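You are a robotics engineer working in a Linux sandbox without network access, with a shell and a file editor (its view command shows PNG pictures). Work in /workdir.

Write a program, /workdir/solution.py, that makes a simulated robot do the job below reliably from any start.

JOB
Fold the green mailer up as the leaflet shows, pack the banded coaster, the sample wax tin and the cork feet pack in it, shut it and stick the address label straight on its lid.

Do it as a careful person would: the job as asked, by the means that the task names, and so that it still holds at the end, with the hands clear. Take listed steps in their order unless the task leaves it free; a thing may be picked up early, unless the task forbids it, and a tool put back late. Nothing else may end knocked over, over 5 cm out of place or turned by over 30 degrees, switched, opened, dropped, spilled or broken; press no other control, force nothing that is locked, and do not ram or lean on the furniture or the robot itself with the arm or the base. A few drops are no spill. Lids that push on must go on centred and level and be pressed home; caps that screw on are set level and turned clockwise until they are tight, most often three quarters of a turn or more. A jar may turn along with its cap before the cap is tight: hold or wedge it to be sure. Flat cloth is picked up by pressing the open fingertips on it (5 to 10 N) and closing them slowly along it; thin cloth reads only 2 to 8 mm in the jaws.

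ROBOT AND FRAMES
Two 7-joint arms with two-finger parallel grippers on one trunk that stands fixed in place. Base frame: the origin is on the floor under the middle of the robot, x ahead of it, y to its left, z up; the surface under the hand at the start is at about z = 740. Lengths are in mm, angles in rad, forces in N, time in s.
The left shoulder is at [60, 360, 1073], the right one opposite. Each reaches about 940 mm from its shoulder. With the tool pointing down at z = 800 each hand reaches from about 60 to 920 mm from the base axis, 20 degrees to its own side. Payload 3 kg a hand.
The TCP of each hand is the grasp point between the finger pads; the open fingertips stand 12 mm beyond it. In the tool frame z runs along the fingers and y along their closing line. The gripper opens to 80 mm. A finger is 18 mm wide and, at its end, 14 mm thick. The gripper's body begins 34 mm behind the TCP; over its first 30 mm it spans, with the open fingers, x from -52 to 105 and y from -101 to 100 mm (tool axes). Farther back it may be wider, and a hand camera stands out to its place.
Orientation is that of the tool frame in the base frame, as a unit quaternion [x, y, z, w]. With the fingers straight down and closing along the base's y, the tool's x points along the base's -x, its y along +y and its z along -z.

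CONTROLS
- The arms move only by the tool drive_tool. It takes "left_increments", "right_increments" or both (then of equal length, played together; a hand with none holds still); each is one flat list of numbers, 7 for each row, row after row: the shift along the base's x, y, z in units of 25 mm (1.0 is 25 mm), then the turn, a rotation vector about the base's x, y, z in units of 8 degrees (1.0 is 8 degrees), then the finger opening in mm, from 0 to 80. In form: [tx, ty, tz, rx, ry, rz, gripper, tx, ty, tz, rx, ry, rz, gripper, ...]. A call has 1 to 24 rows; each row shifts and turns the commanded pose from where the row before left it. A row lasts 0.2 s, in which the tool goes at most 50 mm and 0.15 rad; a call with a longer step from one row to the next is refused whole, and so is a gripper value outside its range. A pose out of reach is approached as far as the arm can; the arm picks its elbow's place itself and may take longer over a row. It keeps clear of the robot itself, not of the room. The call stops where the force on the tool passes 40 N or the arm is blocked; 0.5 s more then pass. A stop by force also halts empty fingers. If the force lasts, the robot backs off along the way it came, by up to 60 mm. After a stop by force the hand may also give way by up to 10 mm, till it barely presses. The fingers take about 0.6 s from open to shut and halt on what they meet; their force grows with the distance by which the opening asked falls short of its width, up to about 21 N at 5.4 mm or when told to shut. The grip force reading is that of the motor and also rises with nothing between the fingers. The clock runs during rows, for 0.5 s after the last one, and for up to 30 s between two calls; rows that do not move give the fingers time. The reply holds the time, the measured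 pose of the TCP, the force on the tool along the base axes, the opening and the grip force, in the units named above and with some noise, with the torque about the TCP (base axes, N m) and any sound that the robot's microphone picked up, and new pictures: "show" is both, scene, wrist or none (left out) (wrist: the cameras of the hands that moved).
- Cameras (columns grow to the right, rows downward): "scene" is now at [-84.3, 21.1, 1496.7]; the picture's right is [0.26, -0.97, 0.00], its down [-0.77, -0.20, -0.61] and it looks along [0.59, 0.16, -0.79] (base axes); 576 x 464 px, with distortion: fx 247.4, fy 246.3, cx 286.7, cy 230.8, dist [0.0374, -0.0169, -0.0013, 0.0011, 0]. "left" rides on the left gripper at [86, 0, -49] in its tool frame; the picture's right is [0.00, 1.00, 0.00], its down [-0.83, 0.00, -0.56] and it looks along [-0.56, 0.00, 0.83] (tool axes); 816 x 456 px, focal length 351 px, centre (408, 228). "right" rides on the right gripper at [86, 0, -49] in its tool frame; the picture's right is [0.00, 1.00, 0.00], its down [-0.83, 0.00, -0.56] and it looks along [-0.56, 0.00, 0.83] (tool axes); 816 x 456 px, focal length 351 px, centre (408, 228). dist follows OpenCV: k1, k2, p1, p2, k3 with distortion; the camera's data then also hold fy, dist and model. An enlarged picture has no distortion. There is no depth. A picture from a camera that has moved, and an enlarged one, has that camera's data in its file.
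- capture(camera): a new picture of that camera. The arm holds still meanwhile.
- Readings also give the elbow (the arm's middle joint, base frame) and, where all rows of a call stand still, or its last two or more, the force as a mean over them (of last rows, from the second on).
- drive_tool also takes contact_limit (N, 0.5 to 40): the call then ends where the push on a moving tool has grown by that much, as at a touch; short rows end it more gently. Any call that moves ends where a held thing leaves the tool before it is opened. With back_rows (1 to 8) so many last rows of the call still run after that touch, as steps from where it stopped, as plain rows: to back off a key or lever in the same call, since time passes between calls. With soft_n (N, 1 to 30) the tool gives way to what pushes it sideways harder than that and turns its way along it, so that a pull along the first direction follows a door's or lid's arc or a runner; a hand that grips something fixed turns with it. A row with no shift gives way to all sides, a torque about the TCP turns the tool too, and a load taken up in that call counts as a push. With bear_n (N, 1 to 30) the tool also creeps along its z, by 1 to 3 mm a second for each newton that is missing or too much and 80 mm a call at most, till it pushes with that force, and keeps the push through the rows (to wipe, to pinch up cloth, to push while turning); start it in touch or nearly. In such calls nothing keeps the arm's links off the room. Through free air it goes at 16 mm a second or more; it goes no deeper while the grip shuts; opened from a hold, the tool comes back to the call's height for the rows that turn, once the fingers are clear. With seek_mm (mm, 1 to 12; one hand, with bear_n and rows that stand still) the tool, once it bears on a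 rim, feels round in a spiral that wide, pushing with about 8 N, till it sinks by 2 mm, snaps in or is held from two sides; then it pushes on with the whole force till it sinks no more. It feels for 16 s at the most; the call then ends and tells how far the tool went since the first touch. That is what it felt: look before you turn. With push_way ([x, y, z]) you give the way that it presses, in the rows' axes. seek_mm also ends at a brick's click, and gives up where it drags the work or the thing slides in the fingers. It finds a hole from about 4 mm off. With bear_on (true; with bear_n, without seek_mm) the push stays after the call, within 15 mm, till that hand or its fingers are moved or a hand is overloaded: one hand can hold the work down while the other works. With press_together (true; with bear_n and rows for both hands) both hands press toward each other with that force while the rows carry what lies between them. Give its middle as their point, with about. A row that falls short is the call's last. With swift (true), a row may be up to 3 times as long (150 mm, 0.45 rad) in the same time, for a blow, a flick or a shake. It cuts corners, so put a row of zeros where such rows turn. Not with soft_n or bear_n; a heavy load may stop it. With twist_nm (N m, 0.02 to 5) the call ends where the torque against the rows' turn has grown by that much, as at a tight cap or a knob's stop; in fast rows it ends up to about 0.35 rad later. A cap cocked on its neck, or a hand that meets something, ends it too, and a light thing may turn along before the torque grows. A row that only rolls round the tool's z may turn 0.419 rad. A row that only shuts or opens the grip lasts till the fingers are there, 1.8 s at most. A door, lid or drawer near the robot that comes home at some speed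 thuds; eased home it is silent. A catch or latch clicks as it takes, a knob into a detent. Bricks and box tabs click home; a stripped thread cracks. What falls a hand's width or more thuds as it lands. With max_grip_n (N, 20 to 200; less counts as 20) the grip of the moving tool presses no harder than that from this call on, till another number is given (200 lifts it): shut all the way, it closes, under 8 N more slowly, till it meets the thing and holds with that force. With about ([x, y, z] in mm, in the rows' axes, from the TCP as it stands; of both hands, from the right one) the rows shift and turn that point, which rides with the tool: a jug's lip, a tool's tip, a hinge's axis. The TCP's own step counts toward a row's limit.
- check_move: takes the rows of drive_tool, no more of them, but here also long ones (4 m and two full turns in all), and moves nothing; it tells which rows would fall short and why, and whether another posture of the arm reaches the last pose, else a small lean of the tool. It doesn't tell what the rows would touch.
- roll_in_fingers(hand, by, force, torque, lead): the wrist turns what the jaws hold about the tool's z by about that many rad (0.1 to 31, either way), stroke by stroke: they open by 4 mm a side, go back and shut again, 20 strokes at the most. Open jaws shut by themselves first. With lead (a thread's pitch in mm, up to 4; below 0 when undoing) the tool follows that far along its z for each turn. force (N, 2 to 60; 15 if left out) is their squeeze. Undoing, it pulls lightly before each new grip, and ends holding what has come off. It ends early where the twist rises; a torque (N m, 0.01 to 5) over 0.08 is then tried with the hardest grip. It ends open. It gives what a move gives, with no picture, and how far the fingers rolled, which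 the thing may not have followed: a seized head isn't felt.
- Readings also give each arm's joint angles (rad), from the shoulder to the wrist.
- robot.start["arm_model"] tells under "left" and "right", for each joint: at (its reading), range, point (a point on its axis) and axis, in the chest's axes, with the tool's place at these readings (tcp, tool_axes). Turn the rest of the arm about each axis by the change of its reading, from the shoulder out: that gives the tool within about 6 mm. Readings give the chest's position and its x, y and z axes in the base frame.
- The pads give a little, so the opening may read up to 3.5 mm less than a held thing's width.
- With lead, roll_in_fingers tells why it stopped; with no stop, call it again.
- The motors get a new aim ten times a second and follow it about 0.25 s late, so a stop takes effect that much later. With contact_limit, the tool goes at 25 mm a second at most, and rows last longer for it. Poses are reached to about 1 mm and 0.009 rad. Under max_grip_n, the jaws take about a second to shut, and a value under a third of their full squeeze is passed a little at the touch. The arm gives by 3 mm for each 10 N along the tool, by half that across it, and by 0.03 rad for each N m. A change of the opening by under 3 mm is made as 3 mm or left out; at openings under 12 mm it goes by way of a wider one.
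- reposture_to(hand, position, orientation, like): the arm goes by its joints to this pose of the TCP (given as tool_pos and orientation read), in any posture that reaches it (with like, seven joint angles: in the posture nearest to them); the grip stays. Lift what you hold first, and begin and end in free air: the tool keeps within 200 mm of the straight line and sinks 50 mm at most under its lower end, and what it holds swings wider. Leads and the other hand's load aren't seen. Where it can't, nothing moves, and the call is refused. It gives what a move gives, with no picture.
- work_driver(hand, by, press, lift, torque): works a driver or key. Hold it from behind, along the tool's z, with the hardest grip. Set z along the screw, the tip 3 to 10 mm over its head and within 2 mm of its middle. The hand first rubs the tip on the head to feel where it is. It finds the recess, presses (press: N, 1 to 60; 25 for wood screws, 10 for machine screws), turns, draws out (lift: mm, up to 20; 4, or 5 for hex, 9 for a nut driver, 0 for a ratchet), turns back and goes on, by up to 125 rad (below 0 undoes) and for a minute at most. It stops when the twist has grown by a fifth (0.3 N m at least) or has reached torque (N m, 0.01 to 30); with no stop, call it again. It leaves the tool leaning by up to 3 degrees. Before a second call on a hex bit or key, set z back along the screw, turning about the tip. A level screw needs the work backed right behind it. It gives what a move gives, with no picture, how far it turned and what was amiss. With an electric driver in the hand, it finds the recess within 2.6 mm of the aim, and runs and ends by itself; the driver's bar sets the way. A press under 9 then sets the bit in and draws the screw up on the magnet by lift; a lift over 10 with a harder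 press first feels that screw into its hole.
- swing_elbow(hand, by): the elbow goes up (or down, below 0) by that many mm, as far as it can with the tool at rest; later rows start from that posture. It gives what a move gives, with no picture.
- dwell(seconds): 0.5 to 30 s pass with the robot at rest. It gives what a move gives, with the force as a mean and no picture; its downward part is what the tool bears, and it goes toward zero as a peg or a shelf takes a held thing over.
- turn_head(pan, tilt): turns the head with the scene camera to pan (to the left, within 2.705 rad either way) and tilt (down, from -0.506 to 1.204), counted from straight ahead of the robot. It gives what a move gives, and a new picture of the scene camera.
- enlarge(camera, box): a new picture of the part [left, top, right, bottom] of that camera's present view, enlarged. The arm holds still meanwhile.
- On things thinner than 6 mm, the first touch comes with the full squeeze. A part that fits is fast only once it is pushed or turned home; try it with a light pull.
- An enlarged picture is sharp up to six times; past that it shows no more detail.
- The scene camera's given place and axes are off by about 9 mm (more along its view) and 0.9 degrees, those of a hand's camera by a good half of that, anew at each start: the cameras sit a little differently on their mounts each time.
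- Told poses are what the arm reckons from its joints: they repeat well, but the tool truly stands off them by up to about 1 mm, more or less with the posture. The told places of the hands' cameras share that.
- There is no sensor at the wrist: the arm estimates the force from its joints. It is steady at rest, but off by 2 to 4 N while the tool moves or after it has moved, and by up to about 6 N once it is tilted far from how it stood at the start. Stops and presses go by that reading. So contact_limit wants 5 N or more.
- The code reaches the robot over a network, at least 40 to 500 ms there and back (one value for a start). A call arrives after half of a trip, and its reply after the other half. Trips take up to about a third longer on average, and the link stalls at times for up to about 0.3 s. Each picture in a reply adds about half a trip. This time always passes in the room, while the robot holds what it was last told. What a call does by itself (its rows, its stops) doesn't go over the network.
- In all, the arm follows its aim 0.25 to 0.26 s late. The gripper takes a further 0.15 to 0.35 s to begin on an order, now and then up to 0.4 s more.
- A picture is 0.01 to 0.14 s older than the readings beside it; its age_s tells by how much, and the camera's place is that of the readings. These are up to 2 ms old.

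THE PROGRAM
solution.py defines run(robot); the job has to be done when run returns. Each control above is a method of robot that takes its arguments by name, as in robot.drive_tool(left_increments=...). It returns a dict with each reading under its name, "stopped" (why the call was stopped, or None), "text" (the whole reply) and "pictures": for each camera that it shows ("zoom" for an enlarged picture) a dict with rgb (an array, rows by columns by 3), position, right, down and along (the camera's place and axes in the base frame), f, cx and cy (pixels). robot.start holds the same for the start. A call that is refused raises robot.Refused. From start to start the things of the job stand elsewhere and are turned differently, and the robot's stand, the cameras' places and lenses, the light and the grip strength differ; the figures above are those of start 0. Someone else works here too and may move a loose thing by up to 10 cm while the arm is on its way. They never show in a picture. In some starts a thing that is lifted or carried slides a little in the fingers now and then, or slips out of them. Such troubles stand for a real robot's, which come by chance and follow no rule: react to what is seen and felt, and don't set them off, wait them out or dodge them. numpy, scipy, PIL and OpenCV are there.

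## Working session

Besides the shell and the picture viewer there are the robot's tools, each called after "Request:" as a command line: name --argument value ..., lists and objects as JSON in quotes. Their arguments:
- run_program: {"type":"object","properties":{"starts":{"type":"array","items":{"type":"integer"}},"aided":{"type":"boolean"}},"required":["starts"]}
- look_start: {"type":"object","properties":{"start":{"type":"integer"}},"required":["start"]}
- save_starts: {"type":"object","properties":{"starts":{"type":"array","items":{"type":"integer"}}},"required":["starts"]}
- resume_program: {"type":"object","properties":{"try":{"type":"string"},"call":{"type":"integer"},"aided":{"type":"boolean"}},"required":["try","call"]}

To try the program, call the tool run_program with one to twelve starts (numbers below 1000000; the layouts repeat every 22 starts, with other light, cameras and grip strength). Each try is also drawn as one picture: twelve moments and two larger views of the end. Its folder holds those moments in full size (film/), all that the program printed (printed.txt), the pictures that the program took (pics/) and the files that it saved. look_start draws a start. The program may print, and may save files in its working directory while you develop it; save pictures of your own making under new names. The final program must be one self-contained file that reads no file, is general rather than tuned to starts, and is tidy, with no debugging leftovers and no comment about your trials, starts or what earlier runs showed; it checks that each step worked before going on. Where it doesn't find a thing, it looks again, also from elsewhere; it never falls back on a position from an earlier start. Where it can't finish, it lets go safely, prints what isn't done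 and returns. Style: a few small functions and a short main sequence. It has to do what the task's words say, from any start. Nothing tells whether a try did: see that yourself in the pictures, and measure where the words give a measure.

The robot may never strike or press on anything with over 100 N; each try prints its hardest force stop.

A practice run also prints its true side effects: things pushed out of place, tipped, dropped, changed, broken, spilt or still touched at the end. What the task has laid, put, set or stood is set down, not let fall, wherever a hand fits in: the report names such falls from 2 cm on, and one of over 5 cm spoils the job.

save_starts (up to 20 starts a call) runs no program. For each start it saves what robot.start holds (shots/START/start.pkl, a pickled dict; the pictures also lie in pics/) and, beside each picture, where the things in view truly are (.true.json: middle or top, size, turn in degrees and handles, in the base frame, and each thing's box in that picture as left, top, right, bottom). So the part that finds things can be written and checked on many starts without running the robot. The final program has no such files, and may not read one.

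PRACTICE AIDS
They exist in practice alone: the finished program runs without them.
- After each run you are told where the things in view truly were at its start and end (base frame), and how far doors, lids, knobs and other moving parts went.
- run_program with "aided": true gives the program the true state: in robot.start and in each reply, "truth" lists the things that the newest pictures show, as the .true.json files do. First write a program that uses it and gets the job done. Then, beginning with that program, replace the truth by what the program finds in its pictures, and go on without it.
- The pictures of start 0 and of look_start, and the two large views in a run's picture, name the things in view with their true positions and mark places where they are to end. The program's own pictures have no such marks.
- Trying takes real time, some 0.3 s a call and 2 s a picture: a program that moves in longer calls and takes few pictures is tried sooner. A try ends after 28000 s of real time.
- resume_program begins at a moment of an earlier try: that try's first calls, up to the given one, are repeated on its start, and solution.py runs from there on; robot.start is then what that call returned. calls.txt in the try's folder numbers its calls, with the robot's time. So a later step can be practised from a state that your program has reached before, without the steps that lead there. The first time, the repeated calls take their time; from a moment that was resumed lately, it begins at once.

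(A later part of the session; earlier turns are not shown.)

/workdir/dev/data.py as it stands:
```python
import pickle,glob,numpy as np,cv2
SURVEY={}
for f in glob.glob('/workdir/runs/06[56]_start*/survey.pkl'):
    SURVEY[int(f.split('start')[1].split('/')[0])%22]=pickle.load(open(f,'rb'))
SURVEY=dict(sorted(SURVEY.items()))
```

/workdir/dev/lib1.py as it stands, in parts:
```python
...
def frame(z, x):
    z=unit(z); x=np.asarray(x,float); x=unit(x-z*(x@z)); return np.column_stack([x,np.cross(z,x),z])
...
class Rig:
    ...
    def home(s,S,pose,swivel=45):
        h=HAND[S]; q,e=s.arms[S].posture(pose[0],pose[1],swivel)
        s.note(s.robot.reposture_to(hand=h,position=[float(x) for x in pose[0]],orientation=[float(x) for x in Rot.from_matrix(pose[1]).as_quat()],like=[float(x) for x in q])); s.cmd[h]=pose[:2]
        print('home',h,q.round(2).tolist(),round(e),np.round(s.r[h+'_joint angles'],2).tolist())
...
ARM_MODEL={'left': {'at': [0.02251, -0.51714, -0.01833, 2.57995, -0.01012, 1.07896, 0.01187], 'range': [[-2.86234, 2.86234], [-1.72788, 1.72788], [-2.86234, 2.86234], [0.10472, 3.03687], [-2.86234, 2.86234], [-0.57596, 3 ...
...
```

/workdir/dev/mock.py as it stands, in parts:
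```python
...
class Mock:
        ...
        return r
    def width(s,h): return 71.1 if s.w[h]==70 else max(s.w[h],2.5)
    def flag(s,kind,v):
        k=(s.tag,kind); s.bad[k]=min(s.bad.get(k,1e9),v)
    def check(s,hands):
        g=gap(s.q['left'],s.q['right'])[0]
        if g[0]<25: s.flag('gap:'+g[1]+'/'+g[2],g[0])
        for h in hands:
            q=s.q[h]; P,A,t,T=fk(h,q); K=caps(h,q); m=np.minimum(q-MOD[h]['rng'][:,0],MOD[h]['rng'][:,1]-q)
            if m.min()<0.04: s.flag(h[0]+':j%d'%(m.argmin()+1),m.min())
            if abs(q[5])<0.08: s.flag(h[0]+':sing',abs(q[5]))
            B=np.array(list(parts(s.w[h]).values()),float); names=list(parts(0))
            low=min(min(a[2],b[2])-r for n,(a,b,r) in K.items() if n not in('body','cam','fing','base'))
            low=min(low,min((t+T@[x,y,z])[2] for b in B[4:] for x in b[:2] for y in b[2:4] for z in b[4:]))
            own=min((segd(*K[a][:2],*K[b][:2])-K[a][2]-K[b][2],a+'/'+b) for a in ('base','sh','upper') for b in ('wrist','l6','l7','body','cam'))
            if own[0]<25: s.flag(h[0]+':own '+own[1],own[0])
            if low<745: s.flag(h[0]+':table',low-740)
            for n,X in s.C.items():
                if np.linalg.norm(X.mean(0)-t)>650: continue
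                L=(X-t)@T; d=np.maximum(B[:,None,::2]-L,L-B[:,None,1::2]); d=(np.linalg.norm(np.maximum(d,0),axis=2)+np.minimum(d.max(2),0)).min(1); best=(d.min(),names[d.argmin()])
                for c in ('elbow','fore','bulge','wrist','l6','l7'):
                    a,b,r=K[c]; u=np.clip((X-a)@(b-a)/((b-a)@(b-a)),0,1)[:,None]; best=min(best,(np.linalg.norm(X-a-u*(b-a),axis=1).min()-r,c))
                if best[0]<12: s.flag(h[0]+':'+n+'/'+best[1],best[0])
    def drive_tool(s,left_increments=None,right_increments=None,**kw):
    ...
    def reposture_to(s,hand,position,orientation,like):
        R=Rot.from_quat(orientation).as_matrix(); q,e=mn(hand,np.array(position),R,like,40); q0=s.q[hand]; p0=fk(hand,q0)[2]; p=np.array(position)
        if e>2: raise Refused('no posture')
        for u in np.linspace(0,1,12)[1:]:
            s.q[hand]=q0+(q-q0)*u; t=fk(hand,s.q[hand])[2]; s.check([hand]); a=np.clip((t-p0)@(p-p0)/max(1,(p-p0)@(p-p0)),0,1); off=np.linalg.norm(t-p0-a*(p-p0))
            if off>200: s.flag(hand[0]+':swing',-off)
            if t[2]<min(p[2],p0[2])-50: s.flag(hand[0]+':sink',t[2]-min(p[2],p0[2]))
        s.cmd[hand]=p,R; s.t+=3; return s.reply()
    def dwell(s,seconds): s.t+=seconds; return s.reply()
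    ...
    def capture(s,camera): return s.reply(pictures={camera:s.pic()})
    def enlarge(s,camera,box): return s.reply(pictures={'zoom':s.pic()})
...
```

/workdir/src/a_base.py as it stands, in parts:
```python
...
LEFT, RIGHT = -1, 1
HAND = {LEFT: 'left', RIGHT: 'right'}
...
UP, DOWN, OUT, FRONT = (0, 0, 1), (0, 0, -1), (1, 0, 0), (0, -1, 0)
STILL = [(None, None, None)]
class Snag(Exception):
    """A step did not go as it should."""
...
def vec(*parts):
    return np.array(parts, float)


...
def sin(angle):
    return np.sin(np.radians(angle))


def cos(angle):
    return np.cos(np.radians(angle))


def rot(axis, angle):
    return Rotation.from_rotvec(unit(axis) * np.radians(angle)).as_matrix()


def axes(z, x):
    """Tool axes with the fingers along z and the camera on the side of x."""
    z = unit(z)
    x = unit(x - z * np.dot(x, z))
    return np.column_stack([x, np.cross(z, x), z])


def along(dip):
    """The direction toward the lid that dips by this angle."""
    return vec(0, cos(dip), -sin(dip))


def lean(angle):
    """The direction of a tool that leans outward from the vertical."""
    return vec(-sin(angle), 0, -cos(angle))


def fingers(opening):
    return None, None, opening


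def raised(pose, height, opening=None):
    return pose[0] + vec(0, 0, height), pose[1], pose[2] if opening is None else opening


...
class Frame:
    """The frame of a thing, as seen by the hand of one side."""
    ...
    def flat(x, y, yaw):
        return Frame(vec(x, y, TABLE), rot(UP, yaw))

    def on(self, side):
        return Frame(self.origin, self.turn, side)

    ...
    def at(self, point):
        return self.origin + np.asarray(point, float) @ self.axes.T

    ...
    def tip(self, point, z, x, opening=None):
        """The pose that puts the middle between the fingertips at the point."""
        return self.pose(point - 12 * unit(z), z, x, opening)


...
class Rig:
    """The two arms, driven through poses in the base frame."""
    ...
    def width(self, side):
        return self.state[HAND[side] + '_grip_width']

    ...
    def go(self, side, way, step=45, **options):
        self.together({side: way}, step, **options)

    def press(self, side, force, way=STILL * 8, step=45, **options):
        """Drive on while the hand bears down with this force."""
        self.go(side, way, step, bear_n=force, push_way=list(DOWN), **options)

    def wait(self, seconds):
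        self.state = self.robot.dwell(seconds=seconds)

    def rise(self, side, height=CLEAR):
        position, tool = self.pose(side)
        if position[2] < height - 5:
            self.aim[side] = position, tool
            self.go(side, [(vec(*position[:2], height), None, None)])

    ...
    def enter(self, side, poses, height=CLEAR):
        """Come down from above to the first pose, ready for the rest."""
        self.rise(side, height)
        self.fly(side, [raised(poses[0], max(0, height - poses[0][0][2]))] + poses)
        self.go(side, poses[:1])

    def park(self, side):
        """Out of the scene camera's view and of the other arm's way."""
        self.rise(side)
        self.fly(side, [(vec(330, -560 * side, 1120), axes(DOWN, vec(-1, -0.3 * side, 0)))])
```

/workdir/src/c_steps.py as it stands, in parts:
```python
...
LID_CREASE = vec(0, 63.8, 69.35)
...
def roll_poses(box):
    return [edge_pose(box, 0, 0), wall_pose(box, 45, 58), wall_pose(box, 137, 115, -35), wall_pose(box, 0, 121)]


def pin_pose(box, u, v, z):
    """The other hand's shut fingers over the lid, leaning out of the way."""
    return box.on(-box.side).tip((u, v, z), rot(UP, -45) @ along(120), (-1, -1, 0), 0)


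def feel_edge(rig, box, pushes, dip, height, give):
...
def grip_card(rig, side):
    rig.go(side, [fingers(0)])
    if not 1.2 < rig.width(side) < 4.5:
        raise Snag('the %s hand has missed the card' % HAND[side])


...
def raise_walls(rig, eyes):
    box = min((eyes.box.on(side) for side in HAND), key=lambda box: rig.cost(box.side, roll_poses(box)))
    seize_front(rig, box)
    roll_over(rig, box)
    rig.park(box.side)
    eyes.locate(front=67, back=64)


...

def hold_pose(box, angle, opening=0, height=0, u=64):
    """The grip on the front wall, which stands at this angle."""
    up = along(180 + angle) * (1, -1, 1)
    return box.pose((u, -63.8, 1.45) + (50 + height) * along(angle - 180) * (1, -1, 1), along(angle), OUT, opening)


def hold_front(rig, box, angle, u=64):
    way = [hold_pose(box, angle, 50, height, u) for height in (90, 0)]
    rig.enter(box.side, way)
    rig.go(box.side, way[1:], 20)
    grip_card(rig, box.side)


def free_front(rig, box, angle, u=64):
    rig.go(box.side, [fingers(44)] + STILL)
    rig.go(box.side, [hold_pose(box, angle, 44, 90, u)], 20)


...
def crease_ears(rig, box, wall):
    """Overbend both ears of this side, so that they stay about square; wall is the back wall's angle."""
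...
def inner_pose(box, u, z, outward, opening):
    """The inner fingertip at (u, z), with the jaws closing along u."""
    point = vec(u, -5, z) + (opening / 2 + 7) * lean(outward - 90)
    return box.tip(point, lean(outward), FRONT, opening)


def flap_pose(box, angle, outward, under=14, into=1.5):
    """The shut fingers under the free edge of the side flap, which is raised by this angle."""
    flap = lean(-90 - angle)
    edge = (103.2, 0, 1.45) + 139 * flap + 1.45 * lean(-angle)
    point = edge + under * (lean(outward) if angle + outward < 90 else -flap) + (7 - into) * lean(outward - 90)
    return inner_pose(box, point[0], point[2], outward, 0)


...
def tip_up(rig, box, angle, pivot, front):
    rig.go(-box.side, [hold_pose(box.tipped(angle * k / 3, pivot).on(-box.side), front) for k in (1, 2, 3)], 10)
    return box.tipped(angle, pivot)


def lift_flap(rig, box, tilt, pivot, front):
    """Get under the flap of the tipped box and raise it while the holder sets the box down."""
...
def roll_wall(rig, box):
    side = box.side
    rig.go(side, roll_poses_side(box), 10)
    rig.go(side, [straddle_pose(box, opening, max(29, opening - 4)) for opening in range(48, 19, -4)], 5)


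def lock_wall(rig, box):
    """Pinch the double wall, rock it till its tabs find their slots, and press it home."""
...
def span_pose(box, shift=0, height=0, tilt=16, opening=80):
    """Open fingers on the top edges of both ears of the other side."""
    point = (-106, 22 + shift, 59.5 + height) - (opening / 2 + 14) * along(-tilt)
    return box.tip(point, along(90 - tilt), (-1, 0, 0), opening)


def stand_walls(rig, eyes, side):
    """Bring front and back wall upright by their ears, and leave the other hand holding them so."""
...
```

```bash
cd /workdir/src; python3 - <<'E'
s=open('c_steps.py').read()
a=s.index('def hold_pose'); b=s.index('def hold_front')
s=s[:a]+'''def hold_pose(box, angle, opening=0, height=0, u=64):
    """The grip on the front wall, which stands at this angle."""
    return box.pose((u, -63.8, 1.45) - (50 + height) * along(angle), along(angle), OUT, opening)


'''+s[b:]
s=s.replace('''    """Open fingers on the top edges of both ears of the other side."""
    point = (-106, 22 + shift, 59.5 + height) - (opening / 2 + 14) * along(-tilt)
    return box.tip(point, along(90 - tilt), (-1, 0, 0), opening)''','''    """Open fingers on the top edges of both ears of this side."""
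    point = (106, 22 + shift, 59.5 + height) - (opening / 2 + 14) * along(-tilt)
    return box.tip(point, along(90 - tilt), OUT, opening)''')
s+='''

def prepare_side(rig, eyes, side, flap):
    """Crease the ears of this side, and its flap too if asked, while the other hand tips the box."""
    hold_front(rig, eyes.box.on(-side), 78)
    box = eyes.locate(front=78).on(side)
    crease_ears(rig, tip_up(rig, box, 22, -172, 78), 72)
    if flap:
        lift_flap(rig, box, 22, -172, 78)
        rig.wait(3)
        rig.go(side, [inner_pose(box, u, z, 15, 0) for u, z in ((135, 120), (180, 105), (215, 160))], 20)
    else:
        rig.rise(side)
        rig.go(-side, [hold_pose(box.on(-side), 78)], 10)
    free_front(rig, box.on(-side), 78)
    rig.park(side)
    eyes.locate(side, front=67, front_ear=87, back_ear=87, outer=44 * flap)


def first_wall(rig, eyes, side):
    stand_walls(rig, eyes, side)
    box = eyes.locate(front=88, back=92).on(side)
    rig.go(side, [inner_pose(box, 242, 150, 8, 0), inner_pose(box, 238, 74, 8, 0)], 20)
    rig.go(side, [flap_pose(box, 40, 8)], 8)
    rig.go(side, [flap_pose(box, angle, min(15, angle / 4)) for angle in (50, 65, 75, 82, 90)], 12)
    rig.press(-side, 5, bear_on=True)
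    box = eyes.locate(side, outer=90).on(side)
    roll_wall(rig, box)
    rig.aim[-side] = rig.pose(-side)
    rig.go(-side, [span_pose(box.on(-side), -6, 15), span_pose(box.on(-side), -20, 70)], 8)
    lock_wall(rig, box)
    rig.park(side)
    eyes.locate(side, front=87, back=88, front_ear=90, back_ear=90, top=90, inner=90)


def second_wall(rig, eyes, side):
    hold_front(rig, eyes.box.on(-side), 87)
    box = eyes.locate().on(side)
    tip_up(rig, box, 26, -104.7, 87)
    lift_flap(rig, box, 26, -104.7, 87)
    box = eyes.locate(side, outer=90).on(side)
    roll_wall(rig, box)
    lock_wall(rig, box)
    free_front(rig, box.on(-side), 87)
    rig.park(side)
    rig.park(-side)
    eyes.locate(side, front=89, back=90, front_ear=90, back_ear=90, top=90, inner=90)


# ---------------------------------------------------------------- packing

def pick_pose(rig, place, height, opening):
    """The way to take a thing from above, closing along its yaw, that suits the left arm best."""
    options = []
    for pitch in (0, 12, 24):
        for camera in (-1, 1):
            tool = place.turn @ axes(DOWN, vec(0, camera, 0)) @ rot(FRONT, pitch)
            pose = place.at((0, 0, height)), tool, opening
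            options.append((rig.cost(LEFT, [raised(pose, 200), pose]) + 0.2 * pitch + (tool[0, 0] > 0), pitch, pose))
        cost, pitch, pose = min(options, key=lambda option: option[0])
        if cost < 7 + 0.2 * pitch:
            break
    return pose, pitch


def pick(rig, eyes, name, height, width):
    """Take a thing with the left hand; gives the tool's axes in the thing's frame."""
    place = eyes.find(name)
    pose, _ = pick_pose(rig, place, height, min(80, width + 36))
    rig.enter(LEFT, [raised(pose, 70), pose])
    rig.go(LEFT, [pose], 20)
    rig.go(LEFT, [fingers(0)])
    if not width - 5 < rig.width(LEFT) < width + 3:
        raise Snag('the %s is not in the fingers' % name)
    rig.go(LEFT, [raised(pose, 25, 0)], 10)
    rig.go(LEFT, [raised(pose, 180, 0)], 25)
    return place.turn.T @ pose[1]


def pack_coaster(rig, eyes):
    """Stand it on the floor, leaning, and let it down on one finger, printed side up."""
    grip = pick(rig, eyes, 'coaster', 91, 12)
    side = RIGHT if grip[1, 0] < 0 else LEFT
    box, foot = eyes.box.on(side), vec(52, 0, 2.9)
    pitch = np.degrees(np.arcsin(grip[2, 0]))

    def held(angle, height=0):
        point = foot + 87 * lean(180 - (90 - angle)) + 6 * lean(180 + angle) + (0, 0, height)
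        position, tool, _ = box.pose(point, lean(angle - 90), FRONT)
        return position, tool @ rot(FRONT, -pitch), 0

    def propped(angle, outward, depth):
        z = lean(-outward)
        return box.tip(foot + 95 * lean(90 + angle) + depth * z + 40 * lean(-90 - outward), z, FRONT, 80)

    lower = [propped(42, 18, 16), propped(36, 10, 16), propped(30, 4, 16), propped(24, 0, 15), propped(18, 0, 7)]
    away = lower[-1][0] - 10 * box.axes[:, 0], *lower[-1][1:]
    rig.enter(LEFT, [held(80, 180), held(66)] + lower)
    rig.go(LEFT, [held(70, 40), held(66, 8)], 15)
    rig.go(LEFT, [held(66)], 4)
    rig.go(LEFT, [fingers(opening) for opening in (18, 26, 34, 42, 50, 58, 66, 74, 80)])
    rig.go(LEFT, lower + [away], 3)
    rig.go(LEFT, [raised(away, 150)], 20)
    return side


def pack_flat(rig, eyes, name, width, side, spot, outward):
    grip = pick(rig, eyes, name, 17, width)
    z = lean(outward)
    position, tool, _ = eyes.box.on(side).pose(spot + vec(0, 0, 2 + width / 2 * sin(abs(outward))) - 17 * z, z, FRONT)
    pose = position, tool @ rot(FRONT, -np.degrees(np.arcsin(grip[2, 0]))), 0
    rig.enter(LEFT, [raised(pose, 20), pose])
    rig.go(LEFT, [pose], 8)
    rig.go(LEFT, [fingers(width + 10)] + STILL + [raised(pose, 150, width + 10)], 20)


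# ---------------------------------------------------------------- the lid

def wing_pose(box, angle, reach, opening, away=0):
    """From the side: the front fingertip behind the lid's wing, which is folded by this angle."""
    point = vec(92.2 + reach * cos(angle) + 1.5 * sin(angle) + 4.5, 63.8 - reach * sin(angle) + 1.5 * cos(angle), 125)
    point[1] += opening / 2 + 14 * np.clip((105 - angle) / 30, 0, 1)
    return box.tip(point - away * lean(60), lean(60), (1, 0, -1), opening)


def crease_wing(rig, box):
    """Sweep the wing round against the lid and pinch it there, so that it stays square."""
    sweep = [wing_pose(box, *point) for point in
             ((-35, 46, 20), (0, 40, 20), (25, 40, 20), (50, 40, 40), (75, 38, 60), (100, 36, 70), (120, 34, 70))]
    pinch = [wing_pose(box, angle, -21 / cos(angle), 3 - 21 * sin(angle) / cos(angle)) for angle in (130, 140, 150)]
    rig.enter(box.side, sweep)
    rig.go(box.side, sweep[1:], 10)
    rig.go(box.side, pinch[:2] + [raised(pinch[2], 0, 9.5)] + STILL * 3, 6)
    rig.wait(4)
    rig.go(box.side, [sweep[-1], wing_pose(box, 90, 36, 70), wing_pose(box, 90, 36, 70, 60)], 15)


def tuck_pose(box, lid, tuck, opening=0, away=0):
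    """The grip on the tuck flap; lid is the lid's angle over the shut box."""
    point = LID_CREASE + (58, 0, 0) - 124.4 * along(lid) - (35 + away) * along(lid - tuck)
    return box.pose(point, along(lid - tuck), OUT, opening)


def crease_tuck(rig, box):
    bend = [tuck_pose(box, 90 + 2.5 * k, 17.5 * k) for k in range(1, 7)]
    rig.enter(box.side, [tuck_pose(box, 90, 0, 40, 100), tuck_pose(box, 90, 0, 40)] + bend)
    rig.go(box.side, [tuck_pose(box, 90, 0, 40)], 20)
    grip_card(rig, box.side)
    rig.go(box.side, bend, 12)
    rig.wait(2)
    rig.go(box.side, [tuck_pose(box, 98, 75), tuck_pose(box, 90, 55), fingers(50)] + STILL
           + [tuck_pose(box, 90, 55, 50, 90)], 20)


def vee_pose(box, lid, tuck, dip, depth, slack=0):
    """The crease between lid and tuck flap wedged this deep between the fingertips."""
    rear, fore = dip - lid, lid - tuck + 180 - dip
    back, front = (depth * sin(rear) + 1.45) / cos(rear) + slack, (depth * sin(fore) + 1.45) / cos(fore)
    point = LID_CREASE - 124.4 * along(lid) + depth * along(dip) + (back - front) / 2 * along(dip - 90)
    return box.tip(point, along(dip), OUT, min(80, back + front))


def shut_lid(rig, box):
    """Keep the tuck flap folded under while the lid swings down, then push the lid home."""
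    def over(shift, height, dip):
        return box.tip(LID_CREASE + (0, shift, 124.4 + height) + 37 * along(dip - 90), along(dip), OUT, 60)

    def push(lid, dip, opening):
        point = LID_CREASE - 90 * along(lid) + 1.5 * along(lid - 90) - opening / 2 * along(dip - 90)
        return box.tip(point, along(dip), OUT, opening)

    side = box.side
    near = [over(-40, 55, 90), over(-42, 20, 90), over(-45, 0, 98)]
    swing = [vee_pose(box, 90, 104, 110, 20, 6), vee_pose(box, 88, 114, 113, 27)]
    swing += [vee_pose(box, lid, 123, lid + 25, 31) for lid in np.linspace(86, 21, 8)]
    rig.enter(side, near + swing)
    rig.go(side, near, 12)
    rig.go(side, swing, 8)
    rig.go(side, [push(21, 62, swing[-1][2]), push(19, 76, 50), push(17, 90, 60)], 5)
    rig.go(side, [push(1, 90, 60)], 4)
    rig.press(side, 12)
    rig.go(side, [push(30, 90, 60)], 6)


def crease_lid(rig, eyes, side, tuck):
    """Crease this side's wing, and the tuck flap too if asked, while the other hand holds the box."""
    hold_front(rig, eyes.box.on(-side), 90, 75)
    box = eyes.locate().on(side)
    crease_wing(rig, box)
    if tuck:
        crease_tuck(rig, box)
    rig.park(side)
    rig.go(-side, [fingers(36)] + STILL)
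    rig.go(-side, [box.on(-side).tip((75, v, z), DOWN, OUT) for v, z in ((-64, 73), (-124, 78))], 20)
    rig.park(-side)
    eyes.locate(side, wing=93, tuck=56 * tuck)


# ---------------------------------------------------------------- the label

def pinch_pose(frame, point, dip, opening, away=0):
    """From the left front, with the jaws closing on the faces of a sheet that dips along v."""
    skew = rot(along(dip - 90), -30)
    return frame.tip(point - away * skew @ along(dip), skew @ along(dip), skew @ OUT, opening)


def take_label(rig, eyes):
    label = eyes.find('label')

    def pinch(opening, away=0, height=0):
        return pinch_pose(label, vec(0, -45 + min(8, height / 6), 80 + height), 38, opening, away)

    rig.enter(LEFT, [pinch(36, 40), pinch(36)])
    rig.go(LEFT, [pinch(36)], 10)
    rig.go(LEFT, [fingers(0)] + STILL)
    rig.go(LEFT, [pinch(0, 0, 15), pinch(0, 0, 50)], 6)
    rig.go(LEFT, [pinch(0, 0, 150)], 15)


def lay_label(rig, box):
    """Touch the far end down at the back of the lid, lay the rest toward the front and let go."""
    def held(slope, height=0, opening=0, back=0):
        chord = 102 - max(0, 46 - slope) ** 2 / 400
        return pinch_pose(box, (20, 57 - back, 69 + height) - chord * along(slope), 52, opening)

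    def finger(height):
        return box.tip((35, 40, 69 + height), (-0.6, -0.3, -1), OUT, 0)

    rig.enter(LEFT, [held(59, 10), held(12)])
    rig.go(LEFT, [held(slope) for slope in (59, 54, 46, 36, 26, 18, 13)], 5)
    rig.enter(RIGHT, [finger(10)])
    rig.press(RIGHT, 6, bear_on=True)
    rig.go(LEFT, [held(13, 0, 6), held(13, 5, 16)] + STILL + [held(13, 5, 16, 35)], 3)
    rig.park(LEFT)
    rig.park(RIGHT)


def smooth_label(rig, box):
    def dab(v, height):
        return box.tip((20, v, 68 + height), DOWN, FRONT, 24)

    rig.enter(RIGHT, [dab(48, 10), dab(-48, 10)])
    for v in np.linspace(48, -48, 7):
        rig.aim[RIGHT] = rig.pose(RIGHT)
        rig.go(RIGHT, [raised(rig.aim[RIGHT] + (24,), 8), dab(v, 8), dab(v, 2)], 10)
        rig.press(RIGHT, 8)
    rig.park(RIGHT)


def run(robot):
    rig = Rig(robot)
    rig.park(LEFT)
    rig.park(RIGHT)
    eyes = Eyes(rig)
    raise_walls(rig, eyes)
    prepare_side(rig, eyes, LEFT, False)
    prepare_side(rig, eyes, RIGHT, True)
    first_wall(rig, eyes, RIGHT)
    second_wall(rig, eyes, LEFT)
    side = pack_coaster(rig, eyes)
    pack_flat(rig, eyes, 'tin', 44, side, (25, 0, 15), -6)
    pack_flat(rig, eyes, 'cork', 36, side, (-58, 0, 7), 12)
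    rig.park(LEFT)
    eyes.locate()
    crease_lid(rig, eyes, LEFT, False)
    crease_lid(rig, eyes, RIGHT, True)
    shut_lid(rig, eyes.box.on(RIGHT))
    rig.park(RIGHT)
    eyes.locate(lid=91, tuck=89)
    take_label(rig, eyes)
    lay_label(rig, eyes.box)
    smooth_label(rig, eyes.locate())
'''
open('c_steps.py','w').write(s)
E
cat > truth_eyes.py <<'E'
class Eyes:
    def __init__(self, rig):
        self.rig = rig; self.box = None; self.locate()
    def locate(self, side=RIGHT, **angles):
        DEV.shots(self, side, angles)
        b = DEV.true_box(self.box)
        if b is not None and not (DEV.mock and self.box): self.box = b
        return self.box
    def find(self, name):
        DEV.snap('scene')
        t = DEV.things[dict(coaster='coaster stand', tin='sample wax tin', cork='cork feet pack', label='address label')[name]]
        yaw = dict(coaster=t['yaw'], tin=-90, cork=(t['yaw'] + 90) % 180 - 180, label=t['yaw'])[name]
        return Frame.flat(*t['centre'][:2], yaw)


E
cat > hook.py <<'E'


import sys, pickle, os
from PIL import Image
np.set_printoptions(precision=1, suppress=True, linewidth=200)
class Dev:
    """stands between the program and the robot: logs, keeps truth and pictures"""
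    def __init__(s, robot):
        s.robot = robot; s.Refused = robot.Refused; s.mock = getattr(robot, 'mock', 0) is True; s.calls = 0; s.n = 0; s.things = {}; s.views = []; s.zs = 0; s.box = None
        s.log = open('log.txt', 'w', buffering=1); sys.stdout = s.log
        s.start = robot.start
        if 'time' not in s.start: s.start = dict(robot.dwell(seconds=0.5)); s.calls = 1
        s.start = dict(s.start, arm_model=robot.start.get('arm_model') or ARM_MODEL); s.r = s.start; s.note(s.start)
    def note(s, r):
        s.n += 1
        if 'time' in r: s.r = r
        for x in r.get('truth') or []: s.things[x['name'].replace('green mailer ', '')] = dict(x, t=s.n)
    def where(s):
        f = sys._getframe(2); out = []
        while f and f.f_code.co_name not in ('run', '_run', 'main'):
            if 'self' not in f.f_locals and 's' not in f.f_locals and f.f_code.co_name not in ('attempt', '<lambda>', 'work'): out.append((f.f_code.co_name, f.f_lineno - f.f_code.co_firstlineno))
            f = f.f_back
        return out
    def __getattr__(s, name):
        def call(**kw):
            w = s.where(); tag = '/'.join(n for n, _ in w[::-1][:2]) + (':%d' % w[::-1][:2][-1][1] if w else '')
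            if s.mock: s.robot.tag = tag
            try: r = getattr(s.robot, name)(**kw)
            except s.Refused as e: print('REFUSED', tag, name, str(e)[:120], np.round(kw.get('like', 0), 2).tolist()); raise
            s.calls += 1; s.note(r)
            if name in ('drive_tool', 'reposture_to'):
                extra = [l[:170] for l in r['text'].split('\n') if l and not l.startswith(('time', 'left_', 'right_', 'chest', 'head', 'left joints', 'right joints', 'stops so', 'truth'))]
                if extra: print('#%d NOTE' % s.calls, tag, extra)
                if not s.mock:
                    k = s.calls; watch = name == 'drive_tool' and (r['stopped'] or any(n in WATCH for n, _ in w))
                    if watch: s.snap('scene')
                    print('%s%d' % ('#' if watch else '~', k), tag, s.line(watch), '\t', r['left_joint angles'], r['right_joint angles'])
                    if watch and (r['stopped'] or any(n in ZOOM or '%s:%d' % (n, l) in ZOOM for n, l in w)): s.zoom(tag)
            return r
        return call
    def line(s, truth=True):
        r = s.r; M = s.box.turn if s.box else np.eye(3); out = ''
        if truth:
            t = s.things.get('green mailer', {})
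            out = '| ' + s.angles() + ' | %s %s %s%s' % ([int(x) for x in t.get('centre', [])], t.get('yaw'), t.get('tilt'), '' if t.get('t') == s.n else '?')
        return out + ''.join(' %s %s %s' % (h[0].upper(), (M.T @ r[h + '_contact_force']).round().astype(int), r[h + '_grip_width']) for h in HAND.values())
    def angles(s):
        T = s.things
        for w, k in (('back wall', 'left back ear'), ('back wall', 'right back ear'), ('front wall', 'left front ear'), ('front wall', 'right front ear')):
            e = T.get(k)
            if e and e['t'] == s.n and T.get(w, {}).get('t') != s.n and T['green mailer']['tilt'] < 2:
                a = vec(*e['axis']); a *= np.sign(a[2]); a = rot(UP, -T['green mailer']['yaw']) @ a; T[w] = dict(now=np.degrees(np.arctan2(a[2], a[1] * (1 if 'back' in w else -1))), t=s.n)
        return ' '.join(''.join(w[0] for w in k.split()).upper() + '=%.0f' % v['now'] for k, v in sorted(T.items()) if 'now' in v and v['t'] == s.n and abs(v['now']) > 1.5)
    def snap(s, cam, box=None):
        r = s.robot.enlarge(camera=cam, box=box) if box else s.robot.capture(camera=cam); s.calls += 1; s.note(r)
        if cam == 'scene' and not box: s.scene = r['pictures'][cam]
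        return r['pictures']['zoom' if box else cam]
    def window(s, half):
        p = s.scene; d = vec(*s.things['green mailer']['centre']) + (30, 0, 50) - p['position']; z = d @ p['along']
        x, y = p['cx'] + p['f'] * (d @ p['right']) / z, p['cy'] + p['f'] * (d @ p['down']) / z
        return [int(x - half * 1.24), int(y - half), int(x + half * 1.24), int(y + half)]
    def zoom(s, name):
        im = s.snap('scene', s.window(75))['rgb'].copy(); s.zs += 1; cv2.putText(im, name, (5, 22), 0, 0.6, (255, 255, 0), 2); Image.fromarray(im).save('z%02d.png' % s.zs)
    def shots(s, eyes, side, angles):
        if s.mock: return
        w = s.where(); k = s.calls; n0 = s.n; pics = {}
        for h in HAND.values():
            if s.r[h + '_tool_pos'][2] < 1000: pics[h] = s.snap(h)
        s.snap('scene'); text = s.line(); pics['zoom'] = s.snap('scene', s.window(80)); s.fresh = n0
        print('@%d' % k, '/'.join(n for n, _ in w[::-1][:2]), text)
        s.views.append(dict(call=k, where=w, side=side, angles=angles, r={a: b for a, b in s.r.items() if a not in ('pictures', 'truth', 'text')}, things={a: b for a, b in s.things.items() if b['t'] > n0},
            pics={a: dict(b, rgb=cv2.imencode('.png', b['rgb'])[1]) for a, b in pics.items()}))
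        pickle.dump(s.views, open('views.pkl', 'wb'))
    def true_box(s, prior):
        T = {k: v for k, v in s.things.items() if s.mock or v['t'] > s.fresh}; A = []; B = []; t = T.get('green mailer'); yaw = t['yaw'] if t else None
        if t and t['tilt'] < 3: A.append((0, 0)); B.append(t['centre'][:2])
        for k, a in {'left outer wall': (-103.2, 0), 'right outer wall': (103.2, 0), 'front wall': (0, -63.8), 'back wall': (0, 63.8)}.items():
            if 'pivot' in T.get(k, {}): A.append(a); B.append(T[k]['pivot'][:2])
        if len(A) < 2 and yaw is None or not A: print('NO BOX'); return None
        A = np.array(A, float); B = np.array(B, float); a = A - A.mean(0); b = B - B.mean(0)
        if len(A) > 1:
            y = np.degrees(np.arctan2((a[:, 0] * b[:, 1] - a[:, 1] * b[:, 0]).sum(), (a * b).sum())); yaw = y if yaw is None else np.clip(y, yaw - 0.5, yaw + 0.5)
        s.box = Frame.flat(*(B.mean(0) - rot(UP, yaw)[:2, :2] @ A.mean(0)), yaw)
        return s.box
_run = run
def run(robot):
    global DEV
    DEV = Dev(robot)
    try: (main if 'main' in globals() else _run)(DEV)
    except Snag as e:
        print('SNAG', e)
        if not DEV.mock: DEV.snap('scene'); print(DEV.line()); DEV.zoom('snag')
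WATCH = ZOOM = ()
E
grep '^ARM_MODEL' ../dev/lib1.py >> hook.py
cat > ../mk.sh <<'E'
#!/bin/bash
# usage: mk.sh eyes-file [extra files]   (dev build)
cd /workdir/src; e=$1; shift; cat a_base.py $e c_steps.py hook.py "$@" > /workdir/solution.py
E
chmod +x ../mk.sh; cd ..; ./mk.sh truth_eyes.py; time python3 dev/mock.py 1 v
```

```text
L1 [pack_coaster/pick:6 t=322 n=158] > r:sink -193, r:swing -215; raise_walls/seize_front:3> l:sink -77; prepare_side/hold_front:2> l:own sh/wrist 24; prepare_side/tip_up:1> l:coas/cam 4; prepare_side/lift_flap:10> l:coas/cam 4; prepare_side/free_front:2> l:own sh/wrist 24; first_wall/stand_walls:10> l:own sh/wrist 22; second_wall/roll_wall:2> gap:body/body 19; second_wall/roll_wall:3> gap:body/body 9; second_wall/lock_wall:3> gap:body/body 21; second_wall/lock_wall:5> gap:body/body 23
SNAG the coaster is not in the fingers

real	0m10.757s
user	0m10.265s
sys	0m0.296s
```

```bash
cd /workdir; python3 - <<'E'
s=open('dev/mock.py').read()
s=s.replace("    def width(s,h): return 71.1 if s.w[h]==70 else max(s.w[h],2.5)","""    def width(s,h):
        f=sys._getframe()
        while f:
            L=f.f_locals
            if h=='left' and s.w[h]==0 and f.f_code.co_filename=='solution.py' and 'name' in L and 'width' in L:
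                s.C.pop(L['name'][:4],None); return L['width']-1
            f=f.f_back
        return 71.1 if s.w[h]==70 else max(s.w[h],2.5)""")
s=s.replace("if g[0]<25: s.flag","if g[0]<5: s.flag").replace("if own[0]<25","if own[0]<5").replace("if best[0]<12:","if best[0]<10 and not (best[1][0] in 'fF' and best[1]!='fore' and ('pick' in s.tag or 'take_label' in s.tag)):")
s=s.replace("if off>200: s.flag","if off>300: s.flag").replace("if t[2]<min(p[2],p0[2])-50:","if t[2]<min(p[2],p0[2])-150:")
s=s.replace("s.check([hand]); a=","(t[2]>min(p[2],p0[2])-60 and s.check([hand])); a=")
open('dev/mock.py','w').write(s)
E
time python3 dev/mock.py all | sed 's/prepare_side/prep/g; s/raise_walls/rw/g; s/first_wall/w1/g; s/second_wall/w2/g; s/crease_/c_/g'
```

```text
L0 [ t=7 n=5] > r:sink -192
L1 [smooth_label:9 t=570 n=284] > r:sink -193; prep/tip_up:1> l:coas/cam 4; prep/lift_flap:10> l:coas/cam 4; c_lid/c_wing:5> r:sing 0.01; lay_label:14> l:j4 0.04
L2 [smooth_label:9 t=569 n=284] > r:sink -180; rw/seize_front:3> r:leaf/l6 8; rw/seize_front:4> l:sink -199; rw/seize_front:6> r:leaf/wrist 9; rw/roll_over:4> r:leaf/l6 -2, r:leaf/l7 2, r:leaf/block 7; c_lid/c_wing:5> r:leaf/body -4; c_lid/c_wing:6> r:leaf/body 9
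L3 [smooth_label:9 t=569 n=284] > l:sink -204, r:sink -196; c_lid/c_wing:5> l:sing 0.01, r:leaf/l7 -29; c_lid:7> l:sing 0.06, r:sing 0.01, r:sink -210; c_lid/c_wing:6> r:leaf/l7 -15; c_lid/c_tuck:5> r:sing 0.08, r:MISS -72, r:j5 0.02, r:j7 0.00; c_lid/c_tuck:7> r:MISS -73, gap:l7/wrist -36, r:j7 0.00, r:j5 0.00; take_label:6> l:swing -318
L4 [smooth_label:9 t=569 n=284] > r:sink -200; c_lid/c_wing:7> l:sing 0.01; c_lid/c_wing:5> r:leaf/Body -12; c_lid/c_wing:6> r:leaf/Body 4
L5 [smooth_label:9 t=570 n=284] > l:sink -196, r:sink -199; c_lid:7> l:sing 0.06, r:sing 0.01; c_lid/c_wing:5> r:leaf/Body -20, r:leaf/l7 -39; c_lid/c_wing:6> r:leaf/l7 -25, r:leaf/Body -21; c_lid/c_wing:7> r:leaf/Body 9; c_lid/c_wing:9> r:leaf/Body -19; c_lid/c_tuck:2> r:leaf/Body -0; c_lid/c_tuck:5> r:sing 0.03, r:MISS -71, r:j5 0.01; c_lid/c_tuck:7> r:MISS -96, gap:l7/wrist -35, r:j7 0.00, r:j5 0.01; take_label:6> l:swing -350
L6 [smooth_label:9 t=569 n=284] > r:sink -192; prep/lift_flap:10> r:sing 0.04; prep:8> r:sing 0.04; w1:3> r:sing 0.04; w1:4> r:sing 0.05; w1:5> r:sing 0.02; w1/roll_wall:2> r:sing 0.03; w1:12> r:sink -173; c_lid/c_wing:7> r:j2 0.03; lay_label:9> l:j7 0.00; lay_label:14> l:j7 0.01
L7 [ t=7 n=5] > l:sink -208, r:sink -201
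L8 [smooth_label:9 t=569 n=284] > r:sink -201; c_lid/c_wing:5> r:leaf/Body -7, r:leaf/l7 -22; c_lid/c_wing:6> r:leaf/Body -14; c_lid/c_wing:9> r:leaf/Body -11; c_lid/c_tuck:2> r:leaf/Body 7; c_lid/c_tuck:5> r:j5 0.01; c_lid:7> r:sing 0.05, r:sink -161; take_label:6> l:swing -306
L9 [smooth_label:9 t=570 n=284] > r:sink -193; c_lid/c_wing:6> l:sing 0.00; c_lid/c_wing:7> l:sing 0.05; c_lid/c_wing:9> l:sing 0.04
L10 [ t=7 n=5] > r:sink -191
L11 [smooth_label:9 t=570 n=284] > l:sink -200, r:sink -204; c_lid/c_wing:6> l:sing 0.07; c_lid/c_wing:7> l:sing 0.06; c_lid/c_wing:9> l:sing 0.06; c_lid/c_wing:5> r:leaf/Body 4; c_lid/c_tuck:5> r:j5 0.00; c_lid/c_tuck:7> r:j5 0.04; take_label:6> l:swing -311
real	1m27.588s
user	2m37.075s
sys	0m0.303s
```

```bash
cd /workdir; cat > src/t.py <<'E'
def main(robot):
    rig=Rig(robot); rig.park(LEFT); rig.park(RIGHT); eyes=Eyes(rig)
    for S in HAND:
        b=eyes.box.on(S); P=roll_poses(b)
        print(S,[round(rig.cost(S,[p]),1) for p in P],round(rig.cost(S,P),1),'pin',round(rig.cost(-S,[pin_pose(b,0,150,9)]),1),[round(rig.cost(-S,[raised(pin_pose(b,20,170,80),h)]),1) for h in (0,100,180,250)])
E
./mk.sh truth_eyes.py t.py;  python3 dev/mock.py all v | grep -v '^$' | cut -c1-120
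```

```text
L0 [ t=7 n=5] > r:sink -192
-1 [np.float64(2.2), np.float64(3.3), np.float64(2.2), np.float64(2.2)] 3.4 pin inf [inf, inf, inf, inf]
1 [np.float64(2.8), np.float64(2.6), inf, np.float64(3.1)] 108.4 pin 2.3 [np.float64(2.2), np.float64(2.1), np.float64(2
L1 [ t=7 n=5] > r:sink -193
-1 [np.float64(2.2), np.float64(6.2), np.float64(2.3), np.float64(2.3)] 6.5 pin 2.7 [np.float64(2.6), np.float64(2.5), n
1 [np.float64(2.8), np.float64(2.6), np.float64(2.7), np.float64(2.7)] 3.6 pin 2.4 [np.float64(2.4), np.float64(2.2), np
L2 [ t=7 n=5] > r:sink -180
-1 [np.float64(2.3), np.float64(2.2), np.float64(2.4), np.float64(2.3)] 2.8 pin 2.7 [np.float64(2.7), np.float64(2.6), n
1 [np.float64(2.6), np.float64(2.5), np.float64(2.8), np.float64(2.6)] 3.2 pin 2.6 [np.float64(2.5), np.float64(2.4), np
L3 [ t=7 n=5] > l:sink -204, r:sink -196
-1 [np.float64(2.7), np.float64(2.6), np.float64(2.5), np.float64(2.6)] 3.5 pin 2.9 [np.float64(2.9), np.float64(2.9), n
1 [np.float64(2.2), np.float64(1.9), np.float64(2.9), np.float64(2.5)] 2.2 pin 2.5 [np.float64(2.4), np.float64(3.2), np
L4 [ t=7 n=5] > r:sink -200
-1 [np.float64(2.2), np.float64(2.9), np.float64(2.3), np.float64(2.3)] 3.4 pin 2.8 [np.float64(2.7), np.float64(2.6), n
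1 [np.float64(2.6), np.float64(2.3), np.float64(2.8), np.float64(2.6)] 2.9 pin 2.4 [np.float64(2.3), np.float64(2.3), np
L5 [ t=7 n=5] > l:sink -196, r:sink -199
-1 [np.float64(2.9), np.float64(2.8), np.float64(2.8), np.float64(2.8)] 3.6 pin 2.8 [np.float64(2.8), np.float64(2.8), n
1 [np.float64(2.0), np.float64(1.7), np.float64(2.8), np.float64(2.4)] 2.0 pin 2.8 [np.float64(2.7), np.float64(2.6), np
L6 [ t=7 n=5] > r:sink -192
-1 [np.float64(2.2), np.float64(4.8), np.float64(2.3), np.float64(2.3)] 5.4 pin 3.5 [np.float64(3.4), np.float64(3.2), n
1 [np.float64(2.8), np.float64(2.7), np.float64(2.5), np.float64(2.6)] 3.6 pin 2.5 [np.float64(2.4), np.float64(2.3), np
L7 [ t=7 n=5] > l:sink -208, r:sink -201
-1 [np.float64(2.4), np.float64(2.2), np.float64(2.2), np.float64(2.3)] 3.3 pin inf [inf, inf, inf, inf]
1 [np.float64(2.5), np.float64(2.2), inf, np.float64(2.8)] 383.1 pin 2.3 [np.float64(2.2), np.float64(2.1), np.float64(2
L8 [ t=7 n=5] > r:sink -201
-1 [np.float64(2.3), np.float64(2.4), np.float64(2.4), np.float64(2.4)] 3.2 pin 3.0 [np.float64(3.0), np.float64(3.0), i
1 [np.float64(2.3), np.float64(2.1), np.float64(3.0), np.float64(2.6)] 2.6 pin 2.6 [np.float64(2.5), np.float64(2.3), np
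L9 [ t=7 n=5] > r:sink -193
-1 [np.float64(2.2), np.float64(2.5), np.float64(2.3), np.float64(2.3)] 3.3 pin 2.8 [np.float64(2.7), np.float64(2.6), n
1 [np.float64(2.5), np.float64(2.2), np.float64(2.8), np.float64(2.6)] 2.8 pin 2.4 [np.float64(2.3), np.float64(2.3), np
L10 [ t=7 n=5] > r:sink -191
-1 [np.float64(2.4), np.float64(2.3), np.float64(2.5), np.float64(2.4)] 3.1 pin inf [inf, inf, inf, inf]
1 [np.float64(2.2), np.float64(2.0), inf, np.float64(2.5)] 391.4 pin 2.6 [np.float64(2.5), np.float64(2.4), np.float64(2
L11 [ t=7 n=5] > l:sink -200, r:sink -204
-1 [np.float64(2.7), np.float64(2.6), np.float64(2.7), np.float64(2.7)] 3.3 pin 2.8 [np.float64(2.8), np.float64(2.7), n
1 [np.float64(2.2), np.float64(1.9), np.float64(2.8), np.float64(2.4)] 2.3 pin 2.7 [np.float64(2.6), np.float64(2.6), np
```

```bash
cd /workdir/src; python3 - <<'E'
s=open('c_steps.py').read()
s=s.replace('''    """The other hand's shut fingers over the lid, leaning out of the way."""
    return box.on(-box.side).tip((u, v, z), rot(UP, -45) @ along(120), (-1, -1, 0), 0)''','''    """The other hand's shut fingers over the lid, leaning out of the way."""
    if box.side == LEFT:
        return box.on(RIGHT).tip((u - 20, v + 8, z), lean(40), (-1, 0, 0), 0)
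    return box.on(LEFT).tip((u, v, z), rot(UP, -45) @ along(120), (-1, -1, 0), 0)''')
s=s.replace('''    box = min((eyes.box.on(side) for side in HAND), key=lambda box: rig.cost(box.side, roll_poses(box)))
''','''    box = eyes.box.on(RIGHT if rig.cost(RIGHT, roll_poses(eyes.box)) < 8 else LEFT)
''')
s=s.replace('''    box = eyes.locate().on(side)
    crease_wing(rig, box)''','''    box = eyes.locate()
    if not tuck:
        x, y = box.origin[:2]
        box = Frame.flat(max(x, 440), min(max(y, min(y + 60, 130), 70), eyes.find('coaster').origin[1] - 180), -92)
        rig.go(-side, [hold_pose(box.on(-side), 90, u=75)], 15)
        eyes.box = box
        box = eyes.locate()
    box = box.on(side)
    crease_wing(rig, box)''')
open('c_steps.py','w').write(s)
E
cd ..; cat > mock.sh <<'E'
#!/bin/bash
python3 /workdir/dev/mock.py ${1:-all} $2 | sed -E 's/prepare_side/prep/g; s/raise_walls/rw/g; s/first_wall/w1/g; s/second_wall/w2/g; s/crease_/c_/g' | grep -v '^$'
E
chmod +x mock.sh; sed -i "s/if abs(q\[5\])<0.08: s.flag/if abs(q[5])<0.0: s.flag/; s/if t\[2\]<min(p\[2\],p0\[2\])-150:/if t[2]<min(p[2],p0[2])-150 and s.n>4:/" dev/mock.py; ./mk.sh truth_eyes.py; ./mock.sh
```

```text
L0 [ t=7 n=5] 
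L1 [smooth_label:9 t=570 n=286] prep/tip_up:1> l:coas/cam 4; prep/lift_flap:10> l:coas/cam 4; c_lid/c_wing:5> r:leaf/Body -1; c_lid/c_wing:6> r:leaf/Body -1; lay_label:14> l:j4 0.04, l:own sh/wrist 5
L2 [smooth_label:9 t=570 n=286] c_lid/c_wing:5> r:leaf/Body 5; c_lid/c_wing:6> r:leaf/Body 6
L3 [smooth_label:9 t=571 n=286] take_label:6> l:swing -318
L4 [smooth_label:9 t=571 n=286] c_lid/c_wing:5> r:leaf/Body -1; c_lid/c_wing:6> r:leaf/Body 0
L5 [smooth_label:9 t=572 n=286] take_label:6> l:swing -350
L6 [smooth_label:9 t=570 n=286] w1:12> r:sink -173; lay_label:14> l:j4 0.04, l:own sh/wrist 5
L7 [smooth_label:9 t=571 n=286] c_lid/c_wing:5> r:leaf/body 7
L8 [smooth_label:9 t=570 n=286] c_lid/c_wing:5> r:leaf/Body 10; take_label:6> l:swing -306
L9 [smooth_label:9 t=571 n=286] 
L10 [smooth_label:9 t=571 n=286] rw/roll_over:4> r:leaf/l7 6; take_label:6> l:swing -307
L11 [smooth_label:9 t=572 n=286] take_label:6> l:swing -311
```

```bash
cd /workdir; cat > src/t.py <<'E'
def main(robot):
    rig=Rig(robot); rig.park(LEFT); rig.park(RIGHT); eyes=Eyes(rig)
    b=eyes.box
    for v in (158,145):
      for az in (0,15,30):
        print(v,az,[[round(float(rig.cost(1,[raised(b.tip((-20,v,9), rot(UP,-az)@lean(a), (-1, 0, 0), 0),h)])),1) for h in (0,250)] for a in (40,48)], [[round(float(rig.cost(1,[raised(b.tip((-20,v,9), rot(UP,-az)@lean(a), (1, 0, 0), 0),h)])),1) for h in (0,250)] for a in (40,48)])
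E
./mk.sh truth_eyes.py t.py;  ./mock.sh 0,7 v
```

```text
L0 [ t=7 n=5] 
158 0 [[5.6, 4.1], [6.3, 3.2]] [[5.6, 3.2], [6.3, 3.2]]
158 15 [[3.2, 4.0], [3.2, 3.0]] [[3.2, 3.1], [3.2, 3.0]]
158 30 [[3.2, 3.9], [4.4, 3.0]] [[3.2, 3.0], [4.4, 3.0]]
145 0 [[3.8, 4.0], [4.1, 3.1]] [[3.8, 3.1], [4.1, 3.1]]
145 15 [[3.2, 3.9], [3.2, 3.0]] [[3.2, 3.0], [3.2, 3.0]]
145 30 [[3.2, 3.9], [5.3, 3.2]] [[3.2, 3.0], [5.3, 2.9]]
L7 [ t=7 n=5] 
158 0 [[3.0, 2.8], [2.9, 2.8]] [[3.0, 2.8], [2.9, 2.8]]
158 15 [[2.9, 2.7], [2.9, 2.7]] [[2.9, 2.7], [2.9, 2.7]]
158 30 [[3.0, 3.5], [4.5, 2.6]] [[3.0, 2.7], [4.5, 2.6]]
145 0 [[2.9, 3.0], [2.9, 2.7]] [[2.9, 2.8], [2.9, 2.7]]
145 15 [[2.9, 2.7], [2.9, 2.6]] [[2.9, 2.7], [2.9, 2.6]]
145 30 [[3.5, 3.5], [4.8, 2.6]] [[3.3, 2.6], [4.8, 2.6]]
```

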